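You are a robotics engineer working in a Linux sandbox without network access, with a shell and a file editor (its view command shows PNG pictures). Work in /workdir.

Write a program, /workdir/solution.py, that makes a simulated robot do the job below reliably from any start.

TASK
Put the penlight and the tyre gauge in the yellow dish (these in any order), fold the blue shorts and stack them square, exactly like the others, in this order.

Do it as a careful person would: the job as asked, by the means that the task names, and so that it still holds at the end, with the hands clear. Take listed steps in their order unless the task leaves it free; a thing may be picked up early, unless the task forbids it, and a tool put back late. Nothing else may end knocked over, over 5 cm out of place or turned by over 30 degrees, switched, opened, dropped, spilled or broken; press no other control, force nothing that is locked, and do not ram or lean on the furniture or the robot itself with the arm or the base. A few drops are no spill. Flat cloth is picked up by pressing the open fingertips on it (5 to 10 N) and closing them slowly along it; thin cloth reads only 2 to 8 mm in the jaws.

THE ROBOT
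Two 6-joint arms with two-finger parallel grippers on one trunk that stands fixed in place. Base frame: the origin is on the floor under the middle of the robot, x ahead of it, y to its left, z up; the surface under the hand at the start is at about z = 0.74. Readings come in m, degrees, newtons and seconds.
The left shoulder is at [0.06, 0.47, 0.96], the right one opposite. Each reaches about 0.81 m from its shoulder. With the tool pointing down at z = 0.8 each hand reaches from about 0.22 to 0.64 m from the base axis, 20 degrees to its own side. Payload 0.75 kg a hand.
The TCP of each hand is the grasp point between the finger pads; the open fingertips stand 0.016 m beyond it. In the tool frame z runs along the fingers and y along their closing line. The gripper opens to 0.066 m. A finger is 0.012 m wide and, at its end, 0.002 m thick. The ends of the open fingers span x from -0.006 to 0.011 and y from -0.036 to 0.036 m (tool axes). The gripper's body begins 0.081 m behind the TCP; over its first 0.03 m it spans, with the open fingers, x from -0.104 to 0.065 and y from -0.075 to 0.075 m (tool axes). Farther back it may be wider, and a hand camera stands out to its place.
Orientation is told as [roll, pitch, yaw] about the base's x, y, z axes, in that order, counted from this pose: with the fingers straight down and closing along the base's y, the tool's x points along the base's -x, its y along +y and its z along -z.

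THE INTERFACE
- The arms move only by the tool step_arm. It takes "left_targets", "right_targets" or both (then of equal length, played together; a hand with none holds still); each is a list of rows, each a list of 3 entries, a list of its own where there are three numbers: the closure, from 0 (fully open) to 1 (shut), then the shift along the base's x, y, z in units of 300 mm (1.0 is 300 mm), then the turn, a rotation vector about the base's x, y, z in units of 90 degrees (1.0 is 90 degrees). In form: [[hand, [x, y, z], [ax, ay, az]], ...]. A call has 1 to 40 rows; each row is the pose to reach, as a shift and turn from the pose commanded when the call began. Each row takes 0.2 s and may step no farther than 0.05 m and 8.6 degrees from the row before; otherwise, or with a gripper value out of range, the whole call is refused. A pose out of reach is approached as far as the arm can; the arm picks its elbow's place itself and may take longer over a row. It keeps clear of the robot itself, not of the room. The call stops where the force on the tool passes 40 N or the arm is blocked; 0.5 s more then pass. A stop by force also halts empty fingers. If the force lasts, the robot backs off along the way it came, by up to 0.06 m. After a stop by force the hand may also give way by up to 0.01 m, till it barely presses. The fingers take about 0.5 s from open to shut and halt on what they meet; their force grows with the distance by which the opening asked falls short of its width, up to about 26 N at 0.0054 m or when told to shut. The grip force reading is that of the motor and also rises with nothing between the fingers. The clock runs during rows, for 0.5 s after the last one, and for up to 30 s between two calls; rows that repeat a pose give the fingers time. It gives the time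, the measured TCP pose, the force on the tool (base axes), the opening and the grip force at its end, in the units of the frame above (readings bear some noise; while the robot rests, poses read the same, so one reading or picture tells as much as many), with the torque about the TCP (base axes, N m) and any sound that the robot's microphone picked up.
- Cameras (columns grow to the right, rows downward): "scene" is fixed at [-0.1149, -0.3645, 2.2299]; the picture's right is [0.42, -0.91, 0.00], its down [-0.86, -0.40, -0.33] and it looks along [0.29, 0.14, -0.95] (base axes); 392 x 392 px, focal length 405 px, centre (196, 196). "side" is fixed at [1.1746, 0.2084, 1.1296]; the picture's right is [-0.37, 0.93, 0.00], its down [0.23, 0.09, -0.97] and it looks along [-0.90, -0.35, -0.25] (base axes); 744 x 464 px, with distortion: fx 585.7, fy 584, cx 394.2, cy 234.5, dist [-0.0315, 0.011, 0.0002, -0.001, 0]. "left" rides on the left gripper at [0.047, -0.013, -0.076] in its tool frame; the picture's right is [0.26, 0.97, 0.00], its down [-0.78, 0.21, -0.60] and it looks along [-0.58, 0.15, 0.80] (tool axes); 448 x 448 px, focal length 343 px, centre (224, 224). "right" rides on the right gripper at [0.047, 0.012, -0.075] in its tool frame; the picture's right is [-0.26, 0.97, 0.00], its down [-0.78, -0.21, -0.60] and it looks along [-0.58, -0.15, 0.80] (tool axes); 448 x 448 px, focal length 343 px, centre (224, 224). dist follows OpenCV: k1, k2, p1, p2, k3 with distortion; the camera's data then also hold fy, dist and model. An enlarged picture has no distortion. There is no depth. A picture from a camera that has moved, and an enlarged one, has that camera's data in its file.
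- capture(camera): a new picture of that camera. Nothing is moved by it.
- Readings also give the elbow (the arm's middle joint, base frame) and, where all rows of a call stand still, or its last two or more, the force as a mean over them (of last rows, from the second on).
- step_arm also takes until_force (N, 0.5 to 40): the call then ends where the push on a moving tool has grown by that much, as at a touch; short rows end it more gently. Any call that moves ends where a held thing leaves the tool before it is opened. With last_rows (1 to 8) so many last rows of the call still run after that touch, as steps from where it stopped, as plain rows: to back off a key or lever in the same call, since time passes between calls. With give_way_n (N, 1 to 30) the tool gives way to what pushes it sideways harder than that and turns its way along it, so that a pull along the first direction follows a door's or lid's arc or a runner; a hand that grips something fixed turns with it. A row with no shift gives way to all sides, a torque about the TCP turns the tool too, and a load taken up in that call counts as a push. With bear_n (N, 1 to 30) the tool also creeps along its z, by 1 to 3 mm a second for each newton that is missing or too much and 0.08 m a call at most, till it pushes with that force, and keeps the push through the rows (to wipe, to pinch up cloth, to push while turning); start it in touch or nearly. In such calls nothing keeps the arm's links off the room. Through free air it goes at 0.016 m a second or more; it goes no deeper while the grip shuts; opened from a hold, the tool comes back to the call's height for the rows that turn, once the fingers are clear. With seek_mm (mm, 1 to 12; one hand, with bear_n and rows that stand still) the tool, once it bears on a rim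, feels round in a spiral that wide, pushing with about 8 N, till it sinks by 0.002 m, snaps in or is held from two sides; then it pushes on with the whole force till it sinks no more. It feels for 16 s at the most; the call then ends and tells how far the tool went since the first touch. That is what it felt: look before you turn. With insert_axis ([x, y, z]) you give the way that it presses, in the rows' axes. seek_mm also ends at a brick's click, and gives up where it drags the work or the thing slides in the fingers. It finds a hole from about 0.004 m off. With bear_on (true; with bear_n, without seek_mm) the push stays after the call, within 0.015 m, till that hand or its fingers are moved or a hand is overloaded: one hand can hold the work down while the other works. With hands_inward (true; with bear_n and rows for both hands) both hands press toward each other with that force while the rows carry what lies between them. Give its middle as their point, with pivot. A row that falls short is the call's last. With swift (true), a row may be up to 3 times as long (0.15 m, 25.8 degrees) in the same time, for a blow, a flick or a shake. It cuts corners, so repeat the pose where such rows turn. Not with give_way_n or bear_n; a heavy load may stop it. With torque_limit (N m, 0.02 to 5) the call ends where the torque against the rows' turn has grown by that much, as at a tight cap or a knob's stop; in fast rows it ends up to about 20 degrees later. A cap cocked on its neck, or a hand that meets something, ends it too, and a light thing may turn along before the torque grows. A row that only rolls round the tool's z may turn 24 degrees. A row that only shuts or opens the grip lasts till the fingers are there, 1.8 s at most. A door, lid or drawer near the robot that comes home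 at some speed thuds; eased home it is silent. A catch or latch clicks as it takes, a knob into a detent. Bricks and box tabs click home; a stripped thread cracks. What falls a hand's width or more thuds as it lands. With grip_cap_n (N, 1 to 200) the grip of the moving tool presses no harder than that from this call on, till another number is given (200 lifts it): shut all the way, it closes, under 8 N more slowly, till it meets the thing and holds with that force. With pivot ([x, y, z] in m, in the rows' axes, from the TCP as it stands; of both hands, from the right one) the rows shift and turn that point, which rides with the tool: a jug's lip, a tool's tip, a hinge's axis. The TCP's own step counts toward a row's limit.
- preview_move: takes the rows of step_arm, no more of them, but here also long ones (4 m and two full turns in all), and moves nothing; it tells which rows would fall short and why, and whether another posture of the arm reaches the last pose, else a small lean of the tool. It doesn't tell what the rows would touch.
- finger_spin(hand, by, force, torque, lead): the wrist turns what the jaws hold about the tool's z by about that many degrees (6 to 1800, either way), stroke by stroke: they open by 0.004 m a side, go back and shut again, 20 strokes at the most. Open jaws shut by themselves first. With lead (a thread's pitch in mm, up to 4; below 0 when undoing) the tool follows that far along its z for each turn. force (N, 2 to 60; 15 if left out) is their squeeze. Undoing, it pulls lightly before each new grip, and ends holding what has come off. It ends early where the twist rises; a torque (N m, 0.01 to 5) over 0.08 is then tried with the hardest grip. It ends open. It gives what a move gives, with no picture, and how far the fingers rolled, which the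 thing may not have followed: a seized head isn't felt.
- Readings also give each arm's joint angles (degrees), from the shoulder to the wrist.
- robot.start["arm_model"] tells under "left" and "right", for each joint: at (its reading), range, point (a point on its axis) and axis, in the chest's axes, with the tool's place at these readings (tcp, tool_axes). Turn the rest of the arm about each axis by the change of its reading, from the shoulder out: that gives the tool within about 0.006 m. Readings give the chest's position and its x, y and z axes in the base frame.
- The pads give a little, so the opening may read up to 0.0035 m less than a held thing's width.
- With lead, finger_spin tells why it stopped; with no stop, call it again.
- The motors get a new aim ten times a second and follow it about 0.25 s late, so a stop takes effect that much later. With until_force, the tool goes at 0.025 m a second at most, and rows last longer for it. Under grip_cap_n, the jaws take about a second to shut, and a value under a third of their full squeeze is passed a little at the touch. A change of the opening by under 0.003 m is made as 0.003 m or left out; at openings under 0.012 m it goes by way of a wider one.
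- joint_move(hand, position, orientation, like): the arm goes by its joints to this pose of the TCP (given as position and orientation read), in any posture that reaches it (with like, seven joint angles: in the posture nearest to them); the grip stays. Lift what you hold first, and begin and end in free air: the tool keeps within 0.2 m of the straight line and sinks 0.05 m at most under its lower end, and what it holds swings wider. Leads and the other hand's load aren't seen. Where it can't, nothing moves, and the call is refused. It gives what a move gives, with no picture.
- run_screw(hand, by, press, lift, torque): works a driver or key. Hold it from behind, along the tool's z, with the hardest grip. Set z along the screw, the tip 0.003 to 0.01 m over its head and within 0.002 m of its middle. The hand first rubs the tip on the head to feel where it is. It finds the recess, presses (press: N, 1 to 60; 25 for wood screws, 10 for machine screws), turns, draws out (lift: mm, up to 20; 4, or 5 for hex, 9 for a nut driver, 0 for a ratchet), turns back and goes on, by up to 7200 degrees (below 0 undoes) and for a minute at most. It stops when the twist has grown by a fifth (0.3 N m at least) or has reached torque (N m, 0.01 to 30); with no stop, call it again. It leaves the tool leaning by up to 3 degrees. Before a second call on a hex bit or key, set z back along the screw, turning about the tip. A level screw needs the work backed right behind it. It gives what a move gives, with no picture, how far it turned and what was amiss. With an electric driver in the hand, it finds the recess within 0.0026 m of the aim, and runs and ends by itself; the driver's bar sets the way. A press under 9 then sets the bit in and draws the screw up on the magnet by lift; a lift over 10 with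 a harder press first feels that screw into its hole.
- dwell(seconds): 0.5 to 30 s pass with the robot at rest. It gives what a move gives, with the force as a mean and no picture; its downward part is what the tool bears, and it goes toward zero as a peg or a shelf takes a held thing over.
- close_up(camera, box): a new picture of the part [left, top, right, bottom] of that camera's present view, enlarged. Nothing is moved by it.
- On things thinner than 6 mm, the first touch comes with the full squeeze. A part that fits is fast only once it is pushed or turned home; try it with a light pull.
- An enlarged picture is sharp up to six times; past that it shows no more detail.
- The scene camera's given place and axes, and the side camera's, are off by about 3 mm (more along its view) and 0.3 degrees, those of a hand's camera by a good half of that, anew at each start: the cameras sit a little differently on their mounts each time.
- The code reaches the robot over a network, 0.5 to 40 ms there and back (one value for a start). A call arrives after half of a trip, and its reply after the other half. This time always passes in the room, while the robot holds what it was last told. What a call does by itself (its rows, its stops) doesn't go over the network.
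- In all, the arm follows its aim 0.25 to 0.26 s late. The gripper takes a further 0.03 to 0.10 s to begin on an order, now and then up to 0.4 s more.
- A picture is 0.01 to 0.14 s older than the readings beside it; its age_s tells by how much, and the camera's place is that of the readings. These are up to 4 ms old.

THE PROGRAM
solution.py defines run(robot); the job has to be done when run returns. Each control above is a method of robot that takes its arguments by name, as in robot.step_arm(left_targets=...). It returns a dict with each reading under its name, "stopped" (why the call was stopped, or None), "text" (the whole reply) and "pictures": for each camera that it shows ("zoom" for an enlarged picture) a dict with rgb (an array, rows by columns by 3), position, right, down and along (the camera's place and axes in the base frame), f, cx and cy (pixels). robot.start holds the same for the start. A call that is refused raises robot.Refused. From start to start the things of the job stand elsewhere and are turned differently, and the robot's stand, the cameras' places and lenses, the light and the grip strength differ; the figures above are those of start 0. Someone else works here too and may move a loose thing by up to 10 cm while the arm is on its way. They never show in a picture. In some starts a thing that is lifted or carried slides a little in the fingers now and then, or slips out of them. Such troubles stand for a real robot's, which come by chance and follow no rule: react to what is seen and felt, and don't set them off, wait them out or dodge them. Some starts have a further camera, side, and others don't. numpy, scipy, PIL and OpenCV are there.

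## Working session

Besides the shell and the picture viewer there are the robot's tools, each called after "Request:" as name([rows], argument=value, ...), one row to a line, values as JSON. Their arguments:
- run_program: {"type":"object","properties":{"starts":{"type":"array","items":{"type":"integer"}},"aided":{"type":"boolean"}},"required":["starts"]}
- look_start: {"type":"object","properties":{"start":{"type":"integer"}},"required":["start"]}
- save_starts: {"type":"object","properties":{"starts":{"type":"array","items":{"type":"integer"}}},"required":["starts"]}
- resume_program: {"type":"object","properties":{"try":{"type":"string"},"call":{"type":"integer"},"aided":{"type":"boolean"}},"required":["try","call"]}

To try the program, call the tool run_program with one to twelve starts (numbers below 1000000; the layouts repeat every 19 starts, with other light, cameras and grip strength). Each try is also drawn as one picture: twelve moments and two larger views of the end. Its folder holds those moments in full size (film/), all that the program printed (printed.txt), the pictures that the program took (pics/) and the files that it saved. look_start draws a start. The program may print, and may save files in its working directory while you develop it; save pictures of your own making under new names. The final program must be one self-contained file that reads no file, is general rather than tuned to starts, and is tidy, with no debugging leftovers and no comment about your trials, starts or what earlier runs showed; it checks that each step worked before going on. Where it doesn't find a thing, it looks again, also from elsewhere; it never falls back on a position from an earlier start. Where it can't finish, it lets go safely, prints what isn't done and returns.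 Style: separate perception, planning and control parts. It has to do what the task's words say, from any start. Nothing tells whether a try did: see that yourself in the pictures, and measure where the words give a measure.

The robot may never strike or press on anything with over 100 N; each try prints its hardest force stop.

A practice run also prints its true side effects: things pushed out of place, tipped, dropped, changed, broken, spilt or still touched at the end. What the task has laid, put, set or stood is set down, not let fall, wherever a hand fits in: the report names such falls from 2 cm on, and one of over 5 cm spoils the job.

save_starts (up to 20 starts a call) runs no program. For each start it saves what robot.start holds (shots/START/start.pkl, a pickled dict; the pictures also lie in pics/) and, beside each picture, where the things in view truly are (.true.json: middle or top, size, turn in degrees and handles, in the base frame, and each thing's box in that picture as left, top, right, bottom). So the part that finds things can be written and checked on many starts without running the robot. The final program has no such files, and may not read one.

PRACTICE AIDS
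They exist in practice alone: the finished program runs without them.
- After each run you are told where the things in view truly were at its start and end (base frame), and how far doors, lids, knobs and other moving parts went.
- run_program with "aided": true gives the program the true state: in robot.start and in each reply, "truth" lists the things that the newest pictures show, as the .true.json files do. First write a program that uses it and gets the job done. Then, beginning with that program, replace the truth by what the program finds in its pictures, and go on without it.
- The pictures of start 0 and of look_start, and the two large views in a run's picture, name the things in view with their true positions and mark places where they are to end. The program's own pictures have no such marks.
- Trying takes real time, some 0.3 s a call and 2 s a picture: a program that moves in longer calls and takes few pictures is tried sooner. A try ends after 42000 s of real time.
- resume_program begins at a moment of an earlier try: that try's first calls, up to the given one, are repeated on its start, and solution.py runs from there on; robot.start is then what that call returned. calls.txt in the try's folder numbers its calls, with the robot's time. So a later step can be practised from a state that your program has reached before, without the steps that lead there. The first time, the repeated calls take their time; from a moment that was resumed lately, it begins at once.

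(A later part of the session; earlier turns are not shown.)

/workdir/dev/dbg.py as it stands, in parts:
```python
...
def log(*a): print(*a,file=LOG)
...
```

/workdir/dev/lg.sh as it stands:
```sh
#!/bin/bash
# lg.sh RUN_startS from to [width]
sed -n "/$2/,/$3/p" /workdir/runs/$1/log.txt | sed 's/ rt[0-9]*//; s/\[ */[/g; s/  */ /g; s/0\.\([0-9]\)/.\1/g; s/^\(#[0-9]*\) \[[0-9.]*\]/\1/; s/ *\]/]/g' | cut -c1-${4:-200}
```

View /workdir/view/a.png

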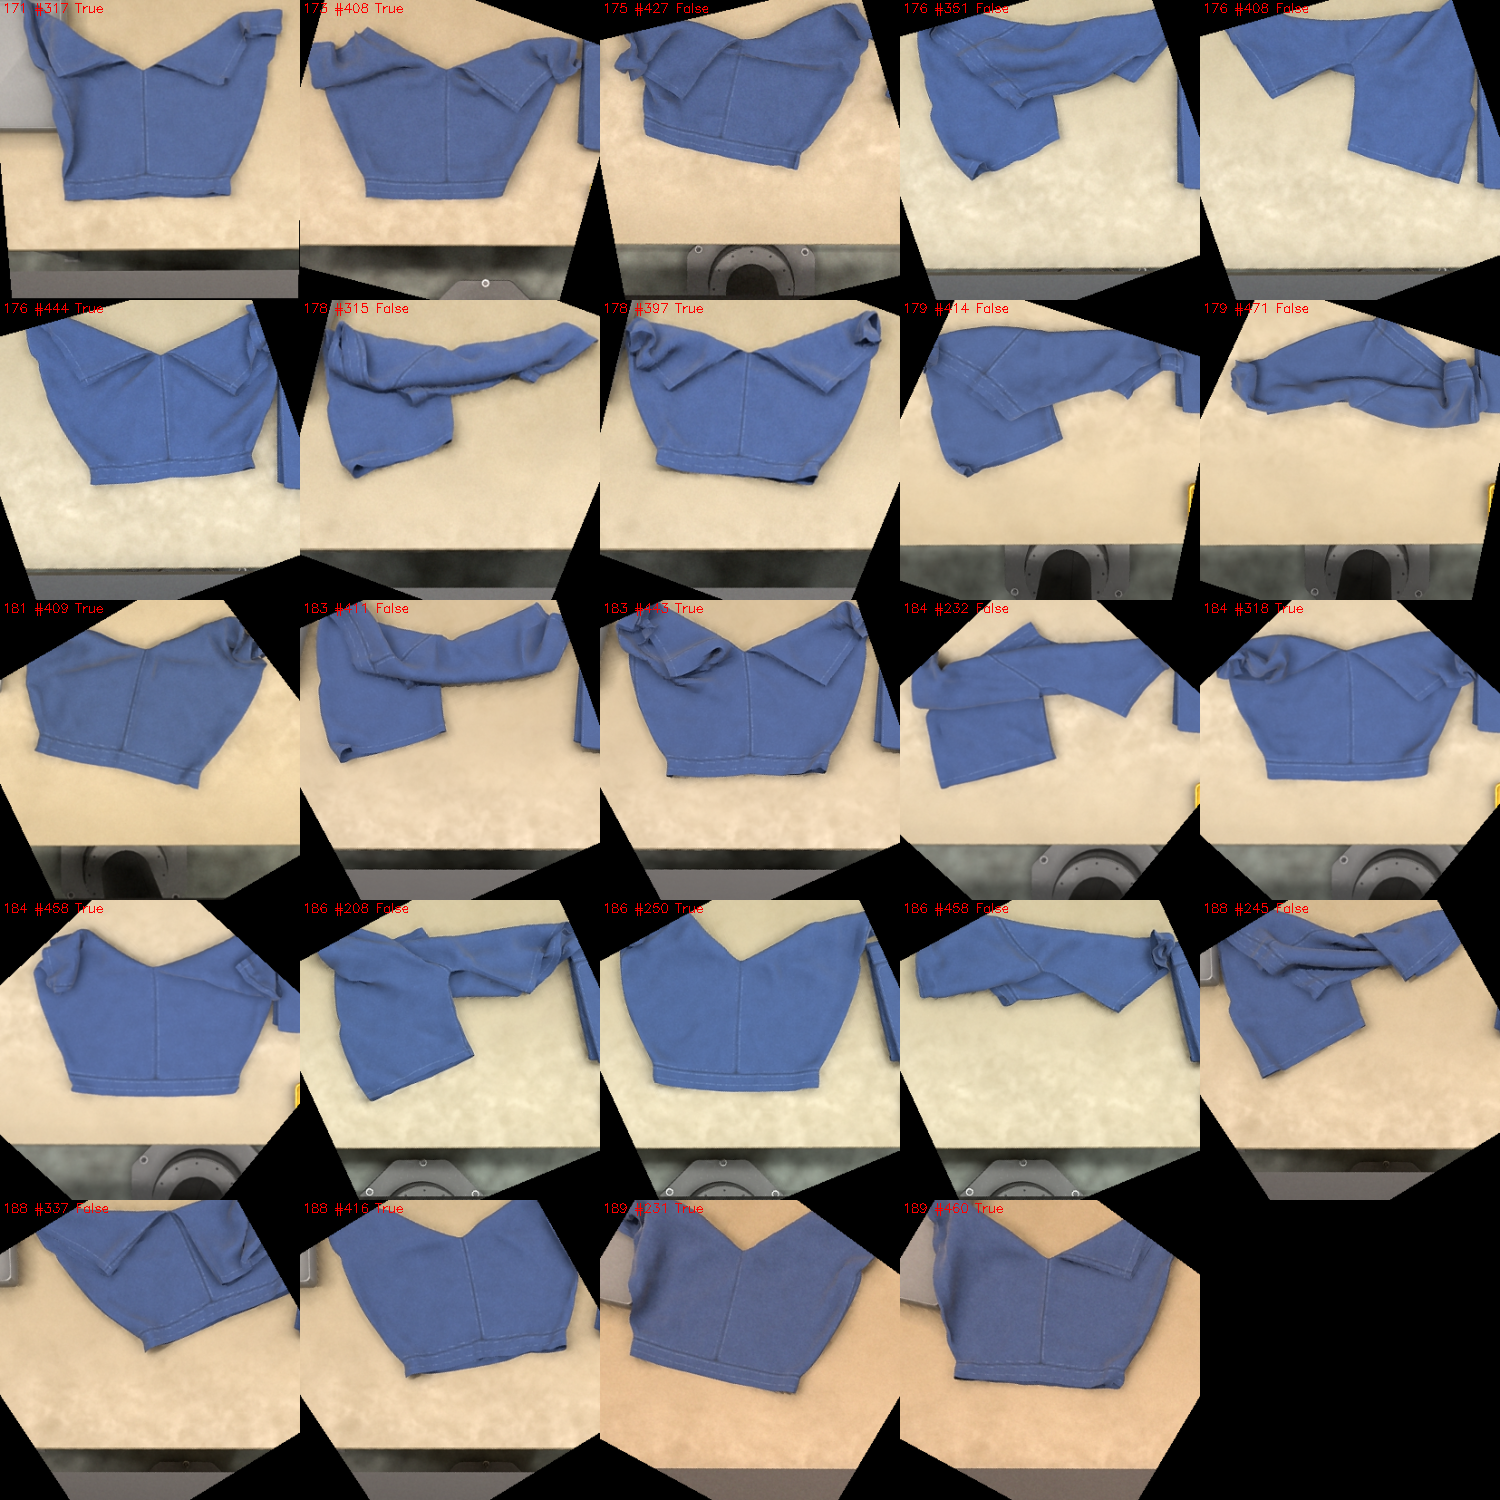

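```bash
cd /workdir; dev/lg.sh 034_start175 "STAGE flat" "SETBACK" 190 | head -60
```

```text
STAGE flat
#148 park<look_at_shorts | l [.111 .731 .998] e[1 1 -2] F[1 2 0] o.0455 g0 y45 t1 | r [.112 -.733 1.009] e[2 -3 9] F[2 -3 0] o.0448 g0 y-45 t2
#149 close_up scene cloth [[.301, .302, .751], [.334, -.113, .742], [.663, -.055, .743], [.632, .235, .741]] neck [.595, .102, .742] open .61 top .804
 = inner_hem_corners [[.336, .061], [.33, .083]]
#150 hover<take_centre_line | l [.607 .093 .808] e[-5 6 -7] F[-4 4 2] o.0455 g0 y-4 t43
#151 press<pinch | l [.619 .081 .762] e[4 -1 19] F[-2 1 13] o.0444 g1 y-4 t46
#152 _roll_level<press | l [.615 .085 .762] e[5 -1 19] F[-5 4 16] o.0441 g0 y-5 t46
#153 _roll_level<press | l [.609 .085 .762] e[1 -2 19] F[-5 5 15] o.0444 g0 y-4 t46
#154 _roll_level<press | l [.61 .086 .761] e[1 -2 18] F[-6 3 15] o.0444 g0 y-4 t46
#155 shut<pinch | l [.611 .085 .761] e[2 -4 18] F[-2 2 12] o.0028 g33 y-5 t46
#156 pinch<take_centre_line | l [.605 .089 .763] e[-6 5 -24] F[6 -3 -1] o.0028 g33 y-5 t43
#157 press<put_back | l [.601 .085 .761] e[1 2 12] F[-5 5 12] o.0028 g33 y-4 t45
#158 put_back<take_centre_line | l [.602 .085 .761] e[2 2 12] F[-2 4 12] o.0441 g0 y-4 t45
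#159 put_back<take_centre_line | l [.588 .094 .773] e[-7 8 -32] F[5 -4 -3] o.0444 g0 y-5 t42
#160 press<pinch | l [.603 .08 .761] e[2 -1 17] F[-6 5 15] o.0444 g0 y-4 t46
#161 _roll_level<press | l [.597 .083 .762] e[1 -2 18] F[-6 4 14] o.0444 g0 y-3 t46
#162 _roll_level<press | l [.597 .086 .761] e[2 -2 17] F[-5 4 15] o.0444 g0 y-4 t46
#163 _roll_level<press | l [.596 .087 .761] e[2 -1 17] F[-6 3 16] o.0444 g0 y-3 t46
#164 shut<pinch | l [.596 .082 .761] e[2 -6 17] F[-2 0 13] o.0028 g33 y-4 t46
#165 pinch<take_centre_line | l [.589 .088 .763] e[-7 6 -23] F[0 0 1] o.0028 g33 y-5 t43
#166 press<put_back | l [.587 .083 .761] e[2 1 11] F[-4 4 12] o.0028 g34 y-4 t45
#167 put_back<take_centre_line | l [.588 .084 .761] e[3 2 12] F[-4 4 12] o.0451 g0 y-3 t45
#168 put_back<take_centre_line | l [.575 .093 .776] e[-5 6 -30] F[4 -3 -3] o.0455 g0 y-4 t43
#169 press<pinch | l [.585 .081 .761] e[2 -1 16] F[-4 5 14] o.0451 g0 y-3 t46
#170 _roll_level<press | l [.581 .083 .761] e[1 -3 17] F[-5 4 14] o.0444 g0 y-3 t46
#171 _roll_level<press | l [.582 .087 .761] e[3 -1 16] F[-5 4 14] o.0444 g0 y-4 t46
#172 _roll_level<press | l [.58 .087 .76] e[2 0 16] F[-5 4 14] o.0444 g0 y-3 t46
#173 shut<pinch | l [.579 .082 .761] e[2 -6 16] F[-3 3 13] o.0042 g28 y-4 t46
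#174 pinch<take_centre_line | l [.573 .087 .764] e[-6 5 -22] F[3 0 2] o.0032 g25 y-4 t43
#175 press<put_back | l [.569 .084 .761] e[1 2 11] F[-4 4 11] o.0032 g24 y-3 t45
#176 put_back<take_centre_line | l [.57 .084 .761] e[2 2 11] F[-2 4 10] o.0444 g0 y-3 t45
#177 put_back<take_centre_line | l [.557 .09 .776] e[-6 4 -29] F[4 -3 -3] o.0448 g0 y-4 t43
SETBACK the waistband's middle is not caught
STAGE flat
#206 park<look_at_shorts | l [.11 .732 .999] e[0 2 -1] F[1 3 1] o.0451 g0 y45 t1 | r [.112 -.732 1.008] e[2 -2 8] F[2 -4 0] o.0451 g0 y-45 t2
#207 close_up scene cloth [[.322, .276, .751], [.354, -.112, .751], [.651, -.062, .741], [.646, .223, .744]] neck [.595, .083, .742] open .56 top .809
 = inner_hem_corners [[.358, .061], [.358, .069]]
#208 hover<take_centre_line | l [.611 .092 .81] e[-6 5 -6] F[-4 4 2] o.0451 g0 y-4 t43
#209 press<pinch | l [.625 .082 .762] e[3 -2 19] F[-5 5 16] o.0451 g0 y-4 t46
#210 _roll_level<press | l [.619 .083 .762] e[3 -3 20] F[-5 4 15] o.0444 g0 y-4 t46
#211 _roll_level<press | l [.615 .086 .761] e[-1 -2 19] F[-5 4 14] o.0448 g0 y-4 t46
#212 _roll_level<press | l [.619 .085 .761] e[2 -5 19] F[-5 5 15] o.0448 g0 y-4 t46
#213 shut<pinch | l [.62 .083 .762] e[4 -7 19] F[-1 -1 12] o.0028 g33 y-4 t46
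#214 pinch<take_centre_line | l [.614 .088 .763] e[-7 5 -24] F[1 -1 2] o.0028 g33 y-4 t43
#215 press<put_back | l [.608 .085 .761] e[1 2 12] F[-1 1 9] o.0028 g33 y-4 t45
#216 put_back<take_centre_line | l [.608 .084 .761] e[2 1 12] F[-1 4 12] o.0448 g0 y-3 t45
#217 put_back<take_centre_line | l [.594 .095 .774] e[-7 8 -32] F[4 -4 -3] o.0455 g0 y-4 t43
#218 press<pinch | l [.609 .08 .761] e[2 -1 17] F[-5 4 15] o.0451 g0 y-4 t46
#219 _roll_level<press | l [.604 .084 .762] e[2 -2 18] F[-6 4 16] o.0455 g0 y-3 t46
#220 _roll_level<press | l [.603 .087 .761] e[3 -1 17] F[-4 2 13] o.0448 g1 y-4 t46
#221 _roll_level<press | l [.602 .087 .76] e[3 -1 17] F[-6 4 14] o.0444 g0 y-4 t46
#222 shut<pinch | l [.604 .085 .761] e[5 -3 17] F[0 0 11] o.0024 g33 y-3 t46
#223 pinch<take_centre_line | l [.598 .088 .762] e[-6 4 -23] F[5 -5 0] o.0024 g33 y-4 t43
#224 press<put_back | l [.59 .086 .761] e[1 2 11] F[-4 4 12] o.0024 g33 y-3 t45
#225 put_back<take_centre_line | l [.59 .084 .76] e[1 0 11] F[-3 2 11] o.0448 g0 y-3 t46
#226 put_back<take_centre_line | l [.578 .092 .777] e[-7 6 -28] F[3 -4 -3] o.0451 g0 y-4 t43
#227 press<pinch | l [.591 .082 .761] e[1 -1 16] F[-4 5 14] o.0451 g0 y-3 t46
#228 _roll_level<press | l [.588 .084 .761] e[2 -3 17] F[-6 3 15] o.0451 g0 y-3 t46
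#229 _roll_level<press | l [.586 .086 .761] e[2 -2 16] F[-4 4 13] o.0451 g0 y-3 t46
#230 _roll_level<press | l [.585 .087 .761] e[1 -1 16] F[-5 3 14] o.0451 g0 y-3 t45
```

```bash
cd /workdir; python3 dev/stages.py 034_start175,034_start173,034_start184 300 5 lay:zoom:0 flat:zoom:0 lay:zoom:1 lay:zoom:2 lay:zoom:3
```

```text
(no output)
```

View /workdir/view/a.png

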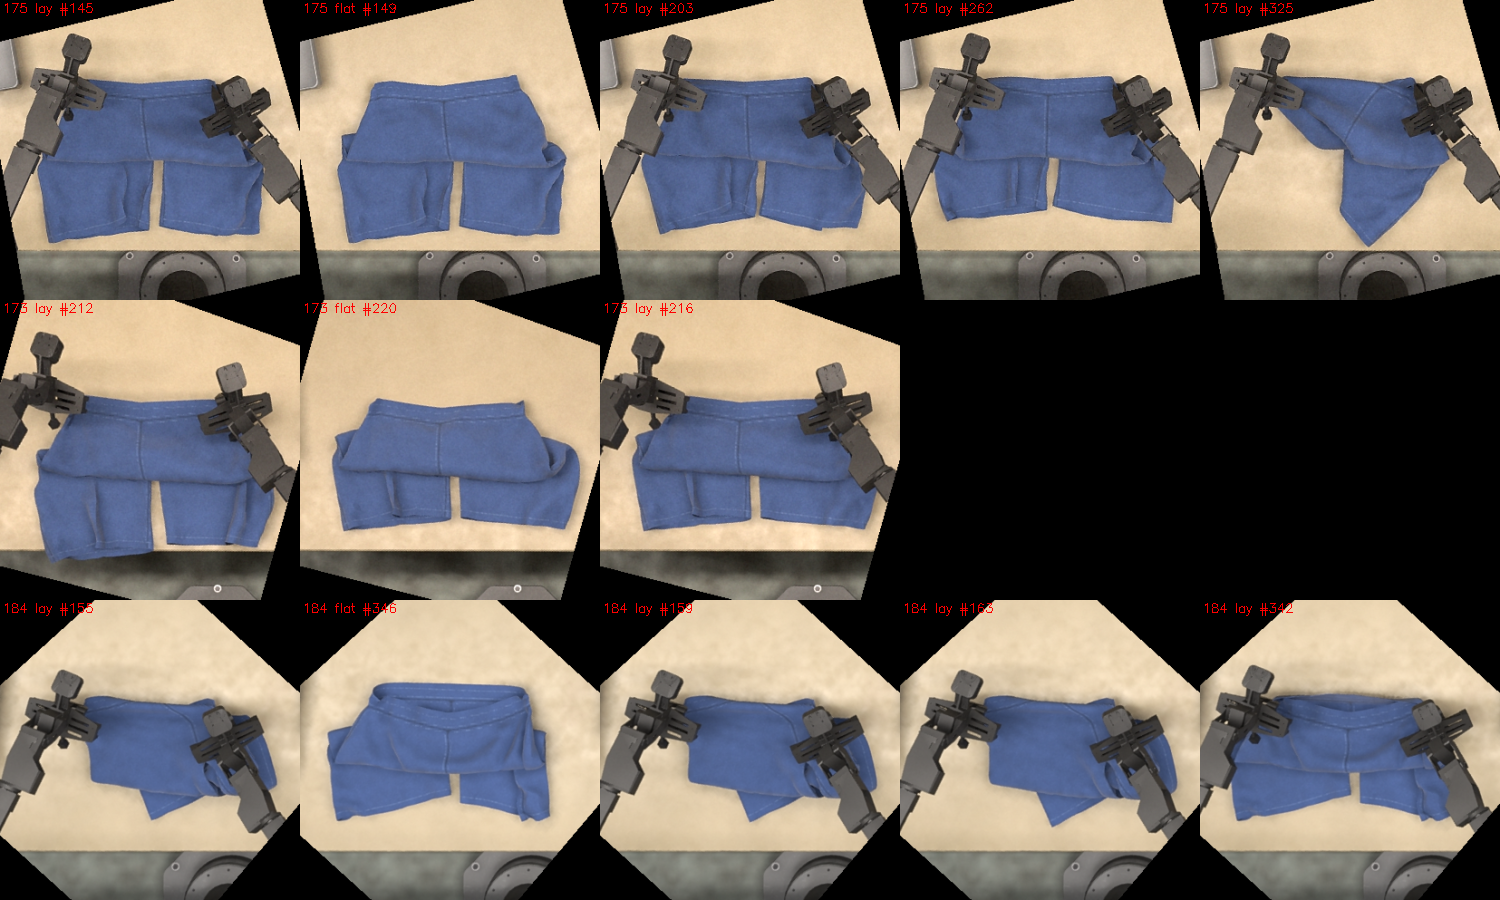

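```bash
cd /workdir; cat > dev/t_neck.py <<'EOF'
import sys,re,glob,numpy as np
for d in [d for x in sys.argv[1].split(',') for d in sorted(glob.glob(f'/workdir/runs/{x}_start*'))]:
    L=open(d+'/log.txt').read().split('\n'); via='tray'; span=None; op=None
    for i,l in enumerate(L):
        if l.startswith('STAGE retake'): via='retk'
        if l.startswith('STAGE trail'): via='trail'
        m=re.match(r'\s*= span 0.38 ([\d.]+)',l)
        if m:
            span=float(m[1]); op=re.findall(r' o([\d.]+) ',L[i-1]); F=re.findall(r'F\[([^\]]*)\]',L[i-1])
        if l.startswith('STAGE flat'):
            j=next(k for k in range(i,len(L)) if 'close_up' in L[k])
            m=re.search(r'cloth (\[\[.*\]\]) neck (\[[^\]]*\]) open ([\d.]+)',L[j])
            if not m: continue
            C=np.array(eval(m[1])); n=np.array(eval(m[2]))
            mids=[]
            for k in range(j,len(L)):
                if L[k].startswith(('STAGE','SETBACK')) or 'take_hems' in L[k]: break
                if ' pinch<take_centre_line' in L[k] or ' pinch<take_waist' in L[k]: mids.append(round(1000*float(re.search(r' o([\d.]+) ',L[k])[1]),1))
            print(d[-12:],via,'span',span,'op',[round(1000*float(o),1) for o in op],'CD',round(np.linalg.norm(C[2]-C[3]),3),'lag',round((C[2,0]+C[3,0])/2-n[0],3),'open',m[3],'mid',mids, 'FAIL' if 'middle' in L[k] else '')
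EOF
python3 dev/t_neck.py 031,032,033,034
```

```text
Traceback (most recent call last):
  File "/workdir/dev/t_neck.py", line 19, in <module>
    print(d[-12:],via,'span',span,'op',[round(1000*float(o),1) for o in op],'CD',round(np.linalg.norm(C[2]-C[3]),3),'lag',round((C[2,0]+C[3,0])/2-n[0],3),'open',m[3],'mid',mids, 'FAIL' if 'middle' in L[k] else '')
                                                                        ^^
TypeError: 'NoneType' object is not iterable
```

```bash
cd /workdir; sed -i 's/for o in op\]/for o in op or []]/' dev/t_neck.py; python3 dev/t_neck.py 031,032,033,034
```

```text
032_start133 tray span None op [] CD 0.152 lag -0.006 open 0.5 mid [] 
032_start133 tray span None op [] CD 0.135 lag 0.001 open 0.54 mid [] 
032_start134 tray span None op [] CD 0.332 lag 0.016 open 0.76 mid [] 
032_start135 tray span None op [] CD 0.284 lag 0.068 open 0.49 mid [] 
032_start137 tray span None op [] CD 0.308 lag 0.046 open 0.56 mid [] 
032_start137 tray span None op [] CD 0.036 lag 0.002 open 0.4 mid [] 
032_start138 tray span None op [] CD 0.346 lag 0.02 open 0.81 mid [] 
032_start140 tray span None op [] CD 0.331 lag 0.011 open 0.62 mid [] 
032_start140 tray span None op [] CD 0.029 lag -0.05 open 0.26 mid [] 
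032_start141 tray span None op [] CD 0.308 lag -0.001 open 0.43 mid [] 
032_start141 tray span None op [] CD 0.081 lag -0.016 open 0.3 mid [] 
032_start142 tray span None op [] CD 0.339 lag 0.026 open 0.86 mid [] 
032_start144 tray span None op [] CD 0.329 lag 0.03 open 0.79 mid [] 
032_start145 tray span None op [] CD 0.328 lag 0.014 open 0.68 mid [] 
032_start146 tray span None op [] CD 0.234 lag -0.064 open 0.4 mid [] 
033_start152 tray span 0.343 op [1.7, 4.2] CD 0.299 lag 0.023 open 0.73 mid [4.8] 
033_start154 tray span 0.33 op [2.9, 4.4] CD 0.332 lag 0.0 open 0.55 mid [7.6] 
033_start155 tray span 0.335 op [2.5, 2.9] CD 0.321 lag 0.042 open 0.83 mid [4.1] 
033_start156 tray span 0.333 op [2.4, 4.8] CD 0.316 lag 0.007 open 0.62 mid [6.4] 
033_start159 tray span 0.332 op [2.2, 3.4] CD 0.298 lag 0.053 open 0.61 mid [2.7, 2.5, 2.3, 2.3] FAIL
033_start159 trail span 0.353 op [3.1, 4.5] CD 0.34 lag -0.029 open 0.65 mid [3.6, 3.4, 3.8, 3.4] FAIL
033_start160 tray span 0.344 op [2.1, 2.6] CD 0.324 lag 0.039 open 0.58 mid [4.9] 
033_start162 tray span 0.316 op [2.6, 3.9] CD 0.309 lag 0.022 open 0.59 mid [5.3] 
033_start165 tray span 0.328 op [2.7, 3.9] CD 0.302 lag 0.063 open 0.51 mid [2.4, 2.4, 2.4, 2.7] FAIL
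033_start165 trail span 0.316 op [3.9, 8.3] CD 0.295 lag -0.037 open 0.48 mid [2.3] 
033_start166 tray span 0.335 op [4.3, 2.8] CD 0.331 lag 0.012 open 0.75 mid [4.7] 
033_start166 trail span 0.342 op [3.7, 2.5] CD 0.33 lag -0.029 open 0.78 mid [4.0] 
033_start167 tray span 0.336 op [4.0, 2.1] CD 0.338 lag 0.013 open 0.64 mid [4.4] 
033_start168 tray span 0.342 op [2.2, 2.6] CD 0.332 lag 0.024 open 0.72 mid [3.0, 4.2] 
033_start170 tray span 0.33 op [2.2, 2.6] CD 0.324 lag 0.019 open 0.81 mid [5.5] 
034_start171 tray span 0.332 op [2.6, 5.4] CD 0.282 lag 0.02 open 0.7 mid [4.8] 
034_start171 trail span 0.348 op [3.2, 4.3] CD 0.324 lag 0.008 open 0.77 mid [2.7, 3.4, 3.4] 
034_start173 tray span 0.338 op [1.9, 1.6] CD 0.312 lag 0.064 open 0.53 mid [2.6, 2.9, 3.5] 
034_start175 tray span 0.314 op [1.8, 3.8] CD 0.292 lag 0.052 open 0.61 mid [2.8, 2.8, 3.2] FAIL
034_start175 retk span 0.312 op [3.2, 4.6] CD 0.285 lag 0.054 open 0.56 mid [2.8, 2.4, 2.4] FAIL
034_start175 retk span 0.317 op [3.8, 4.6] CD 0.288 lag 0.047 open 0.58 mid [2.8, 2.8, 3.2] FAIL
034_start176 tray span 0.312 op [2.5, 3.6] CD 0.328 lag 0.01 open 0.81 mid [5.3] 
034_start176 retk span 0.348 op [3.6, 4.2] CD 0.351 lag 0.006 open 0.88 mid [3.1, 4.5] 
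034_start176 trail span 0.358 op [8.7, 3.4] CD 0.338 lag -0.002 open 0.88 mid [3.4, 3.4, 3.4] 
034_start178 tray span 0.334 op [1.9, 3.6] CD 0.31 lag 0.023 open 0.61 mid [4.8] 
034_start178 trail span 0.319 op [4.3, 7.0] CD 0.335 lag 0.005 open 0.65 mid [3.4] 
034_start179 tray span 0.335 op [2.3, 3.8] CD 0.314 lag 0.002 open 0.53 mid [4.9] 
034_start181 tray span 0.319 op [2.3, 4.2] CD 0.308 lag 0.025 open 0.58 mid [7.4] 
034_start181 trail span 0.344 op [3.8, 4.2] CD 0.34 lag 0.002 open 0.62 mid [4.9] 
034_start183 tray span 0.323 op [2.2, 3.6] CD 0.316 lag 0.025 open 0.75 mid [5.3] 
034_start183 trail span 0.337 op [2.8, 2.2] CD 0.314 lag 0.017 open 0.74 mid [] 
034_start184 trail span 0.34 op [3.4, 3.8] CD 0.316 lag -0.033 open 0.5 mid [4.3] 
034_start186 trail span 0.334 op [3.8, 2.4] CD 0.316 lag -0.03 open 0.66 mid [3.6, 3.6, 3.4] 
034_start188 tray span 0.321 op [2.7, 2.7] CD 0.328 lag 0.025 open 0.74 mid [4.4] 
034_start188 trail span 0.339 op [3.1, 3.7] CD 0.347 lag -0.003 open 0.79 mid [] 
034_start189 trail span 0.352 op [7.1, 3.4] CD 0.325 lag -0.043 open 0.84 mid [3.4, 3.4, 3.4] 
```

```bash
cd /workdir; python3 dev/stages.py 034_start171,034_start176,034_start186,034_start189,034_start178,034_start173 370 4 flat:zoom:-1 halved:zoom:-1; for s in 186 189; do dev/lg.sh 034_start$s "STAGE flat" "take_hems" 170 | grep -E "shut|pinch<|close_up"; done
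```

```text
#277 close_up scene cloth [[.321, .282, .741], [.338, -.168, .753], [.665, -.076, .779], [.683, .238, .753]] neck [.704, .07, .743] open .66 top .782
#283 shut<pinch | l [.632 .087 .761] e[6 -5 21] F[-3 3 12] o.0036 g33 y-10 t50
#284 pinch<take_centre_line | l [.628 .09 .763] e[-4 3 -24] F[2 -2 -2] o.0036 g32 y-10 t47
#292 shut<pinch | l [.615 .085 .762] e[4 -7 20] F[-4 2 12] o.0036 g33 y-10 t50
#293 pinch<take_centre_line | l [.61 .088 .763] e[-5 4 -24] F[0 0 1] o.0036 g33 y-11 t47
#301 shut<pinch | l [.6 .084 .762] e[5 -6 19] F[-2 2 11] o.0036 g26 y-10 t50
#302 pinch<take_centre_line | l [.595 .088 .762] e[-5 4 -24] F[0 -1 -2] o.0034 g26 y-10 t47
#257 close_up scene cloth [[.274, .371, .752], [.254, -.183, .741], [.701, -.071, .767], [.654, .25, .782]] neck [.721, .104, .748] open .84 top .802
#263 shut<pinch | l [.587 .09 .763] e[0 4 16] F[-3 3 12] o.0037 g34 y2 t33
#264 pinch<take_centre_line | l [.579 .098 .767] e[-8 8 -21] F[5 -6 -3] o.0034 g33 y2 t30
#274 shut<pinch | l [.57 .088 .762] e[0 2 19] F[-2 1 10] o.0037 g27 y2 t33
#275 pinch<take_centre_line | l [.562 .096 .767] e[-8 8 -20] F[5 -6 -3] o.0034 g27 y1 t30
#285 shut<pinch | l [.554 .088 .762] e[1 4 18] F[-1 1 11] o.0034 g33 y2 t33
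#286 pinch<take_centre_line | l [.546 .096 .768] e[-7 7 -19] F[4 -4 -2] o.0034 g33 y2 t30
```

View /workdir/view/a.png

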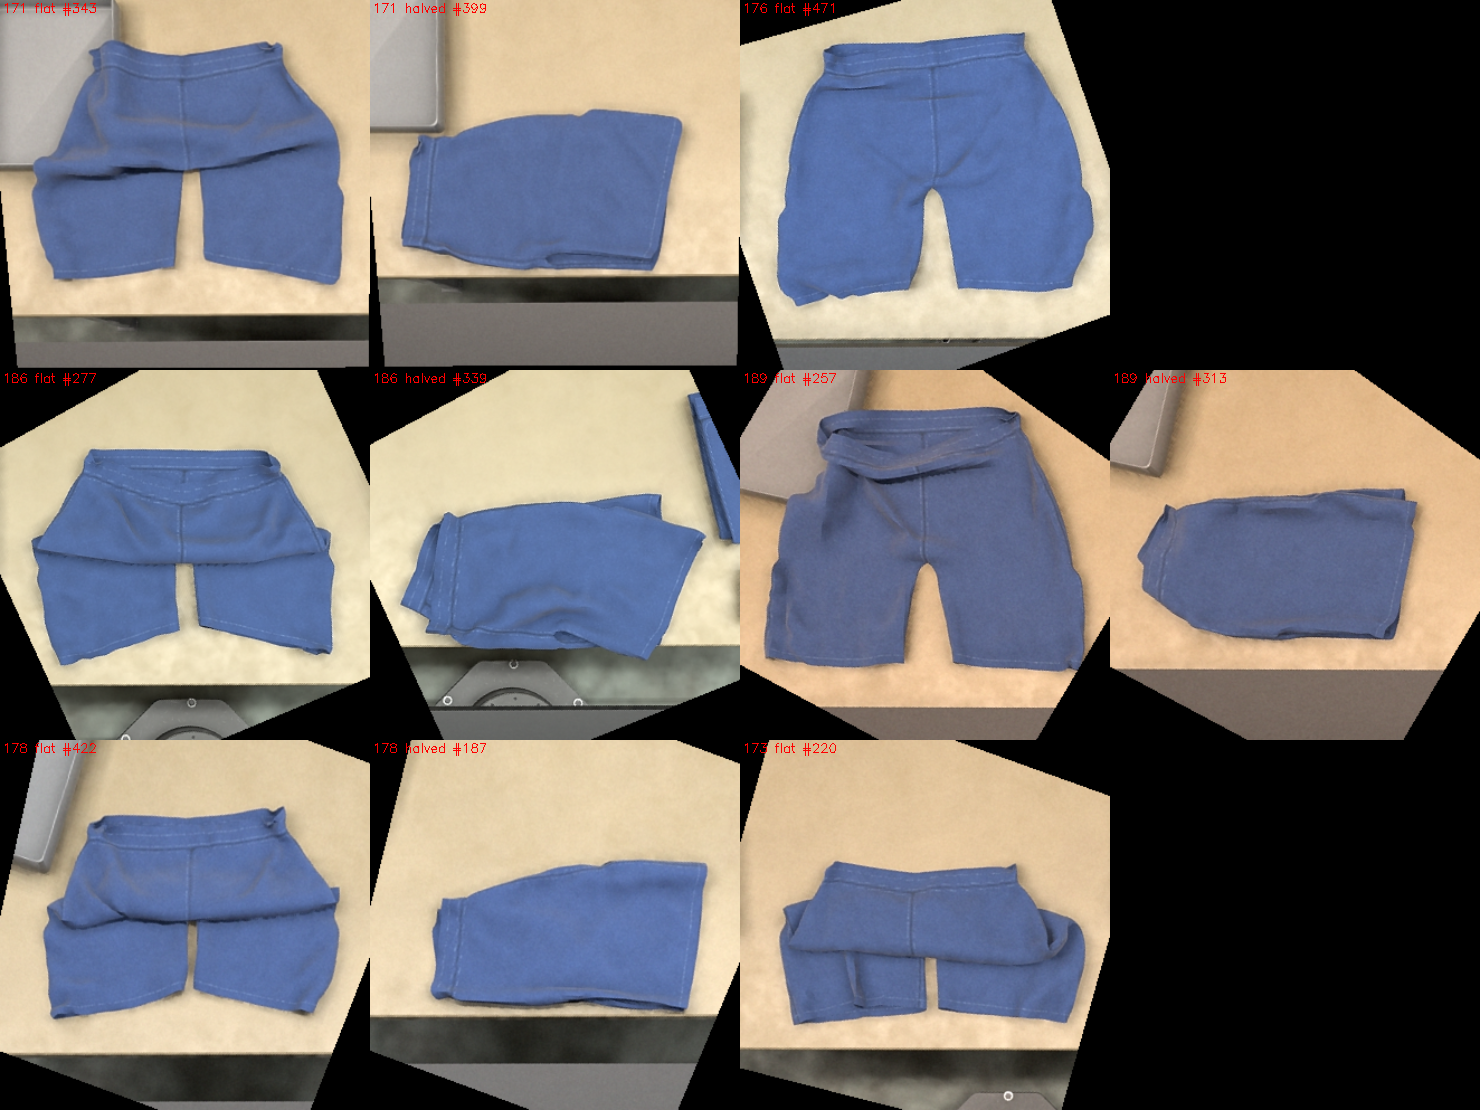

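```bash
cd /workdir; dev/lg.sh 034_start173 "hover<take_hems" "SETBACK" 215 | grep -v "_roll_level" | cut -c1-230 | sed 's/| l \[[^|]*|/|/' | head -90
```

```text
#247 hover<take_hems | r [.406 .071 .824] e[3 -3 7] F[-1 -3 1] o.0659 g0 y13 t36
#248 capture right
 = inner_hem_corners [[.427, .134], [.431, .146]]
#249 press<close_gap | r [.405 .076 .765] e[5 0 19] F[-3 -7 11] o.0659 g1 y14 t37
#253 close_gap<take_hems | r [.407 .075 .765] e[6 1 19] F[-2 -5 10] o.0502 g1 y14 t37
#254 close_gap<take_hems | r [.4 .066 .764] e[3 -7 -13] F[3 7 0] o.0528 g0 y14 t36
#255 close_gap<take_hems | r [.4 .072 .788] e[0 -9 -22] F[-1 -2 -2] o.0528 g0 y14 t35
#256 hover<take_hems | r [.402 .068 .796] e[-1 -6 -21] F[3 7 -2] o.0659 g0 y14 t35
#257 capture right
 = inner_hem_corners None
#258 press<pinch | r [.408 .08 .765] e[4 1 19] F[-3 -5 9] o.0659 g0 y14 t37
#259 _bear<press | r [.409 .081 .765] e[6 2 23] F[-4 -6 14] o.0659 g0 y14 t38
#263 shut<pinch | r [.41 .076 .765] e[9 4 24] F[0 -2 11] o.0013 g33 y14 t38
#264 pinch<take_hems | r [.407 .07 .779] e[-3 -7 -26] F[0 1 -1] o.001 g34 y15 t35
#265 press<put_back | r [.408 .079 .765] e[3 -1 14] F[-3 -6 7] o.001 g33 y14 t37
#266 put_back<take_hems | r [.408 .079 .766] e[4 -1 14] F[-1 -2 0] o.0496 g0 y14 t37
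#267 put_back<take_hems | r [.403 .068 .785] e[0 -7 -21] F[2 6 -2] o.0496 g0 y14 t35
#268 hover<take_hems | r [.401 .068 .796] e[-2 -6 -21] F[3 7 -3] o.0656 g0 y14 t35
#269 capture right
 = inner_hem_corners None
#270 press<pinch | r [.408 .081 .765] e[4 2 18] F[-3 -6 10] o.0659 g0 y14 t37
#274 _bear<press | r [.404 .077 .765] e[3 3 22] F[-4 -5 12] o.0659 g1 y15 t38
#275 shut<pinch | r [.41 .078 .765] e[9 4 23] F[2 3 14] o.0019 g33 y14 t38
#276 pinch<take_hems | r [.409 .072 .778] e[-1 -6 -27] F[0 0 -2] o.0019 g33 y15 t35
#277 press<put_back | r [.409 .08 .765] e[5 1 14] F[-3 -6 8] o.0019 g33 y14 t37
#278 put_back<take_hems | r [.409 .08 .766] e[5 0 14] F[0 -2 0] o.0496 g0 y14 t37
#279 put_back<take_hems | r [.404 .069 .787] e[2 -5 -20] F[3 6 -2] o.0496 g0 y14 t36
#280 hover<take_hems | r [.403 .07 .796] e[0 -4 -21] F[1 5 -1] o.0656 g0 y14 t35
#281 capture right
 = inner_hem_corners None
#282 press<pinch | r [.407 .079 .765] e[4 1 19] F[-3 -6 9] o.0659 g1 y14 t37
#283 _bear<press | r [.408 .08 .765] e[6 3 22] F[-2 -4 11] o.0659 g0 y14 t37
#287 shut<pinch | r [.409 .075 .765] e[9 4 23] F[0 0 10] o.0022 g33 y14 t38
#288 pinch<take_hems | r [.407 .068 .778] e[-2 -7 -27] F[1 0 -2] o.0022 g32 y15 t35
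#289 press<put_back | r [.409 .081 .765] e[5 1 14] F[-2 -6 8] o.0022 g33 y14 t37
#290 put_back<take_hems | r [.409 .08 .766] e[5 0 14] F[-1 -1 1] o.0496 g0 y14 t37
#291 put_back<take_hems | r [.403 .071 .786] e[1 -4 -21] F[3 6 -2] o.0496 g0 y14 t35
#292 hover<take_hems | r [.402 .069 .796] e[-1 -5 -20] F[3 8 -2] o.0656 g0 y14 t35
#293 capture right
 = inner_hem_corners [[.423, .006], [.459, .012]]
#294 press<pinch | r [.407 .079 .765] e[4 1 19] F[-3 -6 10] o.0659 g1 y14 t37
#298 _bear<press | r [.404 .077 .764] e[4 4 23] F[-4 -4 11] o.0659 g1 y15 t37
#299 shut<pinch | r [.41 .076 .765] e[9 3 24] F[0 2 10] o.0019 g33 y13 t38
#300 pinch<take_hems | r [.408 .07 .78] e[-2 -7 -25] F[1 0 -2] o.0016 g33 y15 t35
#301 press<put_back | r [.408 .08 .765] e[4 1 14] F[-3 -6 6] o.0016 g33 y14 t37
#302 put_back<take_hems | r [.409 .08 .766] e[5 1 14] F[-1 -1 1] o.0502 g0 y14 t37
#303 put_back<take_hems | r [.404 .07 .787] e[1 -4 -20] F[4 6 -2] o.0502 g0 y14 t35
#304 hover<take_hems | r [.401 .069 .796] e[-2 -5 -21] F[2 6 -2] o.0659 g0 y14 t35
#305 capture right
 = inner_hem_corners [[.423, .006], [.414, .02]]
#306 press<pinch | r [.407 .079 .765] e[3 1 19] F[-3 -4 9] o.0659 g0 y14 t37
#307 _bear<press | r [.409 .08 .765] e[5 2 23] F[-4 -6 12] o.0659 g0 y14 t38
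#311 shut<pinch | r [.408 .075 .765] e[7 4 23] F[-1 -2 10] o.0022 g29 y14 t38
#312 pinch<take_hems | r [.404 .068 .778] e[-3 -7 -27] F[0 0 -2] o.0022 g29 y15 t35
#313 press<put_back | r [.408 .08 .765] e[3 0 14] F[-3 -5 8] o.0022 g29 y14 t37
#314 put_back<take_hems | r [.408 .08 .765] e[3 0 14] F[0 -2 0] o.0499 g0 y14 t37
#315 put_back<take_hems | r [.403 .071 .787] e[0 -3 -20] F[2 6 -3] o.0499 g0 y14 t35
#316 hover<take_hems | r [.403 .07 .796] e[0 -4 -21] F[3 8 -3] o.0659 g0 y14 t35
#317 capture right
 = inner_hem_corners [[.452, .074], [.425, .093]]
#318 press<pinch | r [.406 .078 .765] e[2 0 19] F[-4 -6 10] o.0659 g0 y14 t37
#322 _bear<press | r [.405 .078 .764] e[4 5 24] F[-4 -3 14] o.0659 g1 y14 t38
#323 shut<pinch | r [.41 .078 .765] e[9 4 25] F[0 -3 14] o.0022 g33 y14 t38
#324 pinch<take_hems | r [.408 .07 .779] e[-2 -8 -26] F[0 0 -2] o.0022 g33 y15 t35
#325 press<put_back | r [.408 .08 .765] e[3 0 14] F[-3 -6 8] o.0022 g33 y14 t37
#326 put_back<take_hems | r [.408 .08 .765] e[3 0 14] F[-1 -2 1] o.0496 g0 y14 t37
#327 put_back<take_hems | r [.402 .071 .785] e[0 -3 -22] F[3 6 -2] o.0496 g0 y14 t35
SETBACK the legs' ends are not caught
```

```bash
cd /workdir; python3 dev/stages.py 034_start173 360 4 flat:right:0 flat:right:1 flat:right:2 flat:right:3 flat:right:4 flat:right:5 flat:right:6 retake:zoom:0;  dev/lg.sh 034_start173 "STAGE flat" "hover<take_hems" 215 | grep -E "inner_hem|close_up|carry|take_centre"; dev/lg.sh 034_start184 "STAGE flat" "SETBACK" 215 | grep -E "inner_hem|close_up|carry|take_centre|SETB"
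```

```text
#220 close_up scene cloth [[.376, .304, .755], [.387, -.155, .741], [.663, -.077, .747], [.64, .234, .741]] neck [.587, .078, .768] open .53 top .798
 = inner_hem_corners [[.396, .065], [.392, .087]]
#221 hover<take_centre_line | l [.603 .096 .81] e[1 8 -6] F[-4 4 1] o.0445 g0 y-5 t39
#227 pinch<take_centre_line | l [.599 .092 .764] e[-5 5 -25] F[0 -1 1] o.0026 g33 y-9 t39
#229 put_back<take_centre_line | l [.597 .082 .764] e[6 -1 14] F[-3 4 11] o.0448 g0 y-8 t41
#230 put_back<take_centre_line | l [.583 .094 .773] e[-3 8 -33] F[5 -5 -3] o.0448 g0 y-8 t38
#236 pinch<take_centre_line | l [.585 .09 .766] e[-4 5 -24] F[0 0 -1] o.0029 g33 y-9 t39
#238 put_back<take_centre_line | l [.581 .083 .765] e[7 1 15] F[-3 4 12] o.0442 g0 y-8 t42
#239 put_back<take_centre_line | l [.57 .093 .775] e[0 7 -31] F[4 -5 -2] o.0448 g0 y-9 t39
#245 pinch<take_centre_line | l [.568 .092 .766] e[-5 5 -25] F[1 -2 2] o.0035 g33 y-9 t39
#246 take_centre_line<halve | l [.581 .091 .912] e[0 4 -39] F[0 0 -3] o.0032 g33 y-7 t21
#346 close_up scene cloth [[.399, .335, .744], [.406, -.077, .756], [.666, -.066, .762], [.671, .25, .768]] neck [.702, .095, .742] open .5 top .791
 = inner_hem_corners [[.436, .063], [.452, .085]]
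#347 hover<take_centre_line | l [.628 .094 .807] e[-3 6 -8] F[-4 5 2] o.0449 g0 y-9 t47
#353 pinch<take_centre_line | l [.625 .09 .761] e[-6 5 -24] F[0 1 2] o.0043 g29 y-10 t47
#354 take_centre_line<halve | l [.639 .088 .902] e[-4 2 -41] F[-2 1 -2] o.0043 g29 y-9 t37
SETBACK the right hand does not reach [.46 .07 .76]
```

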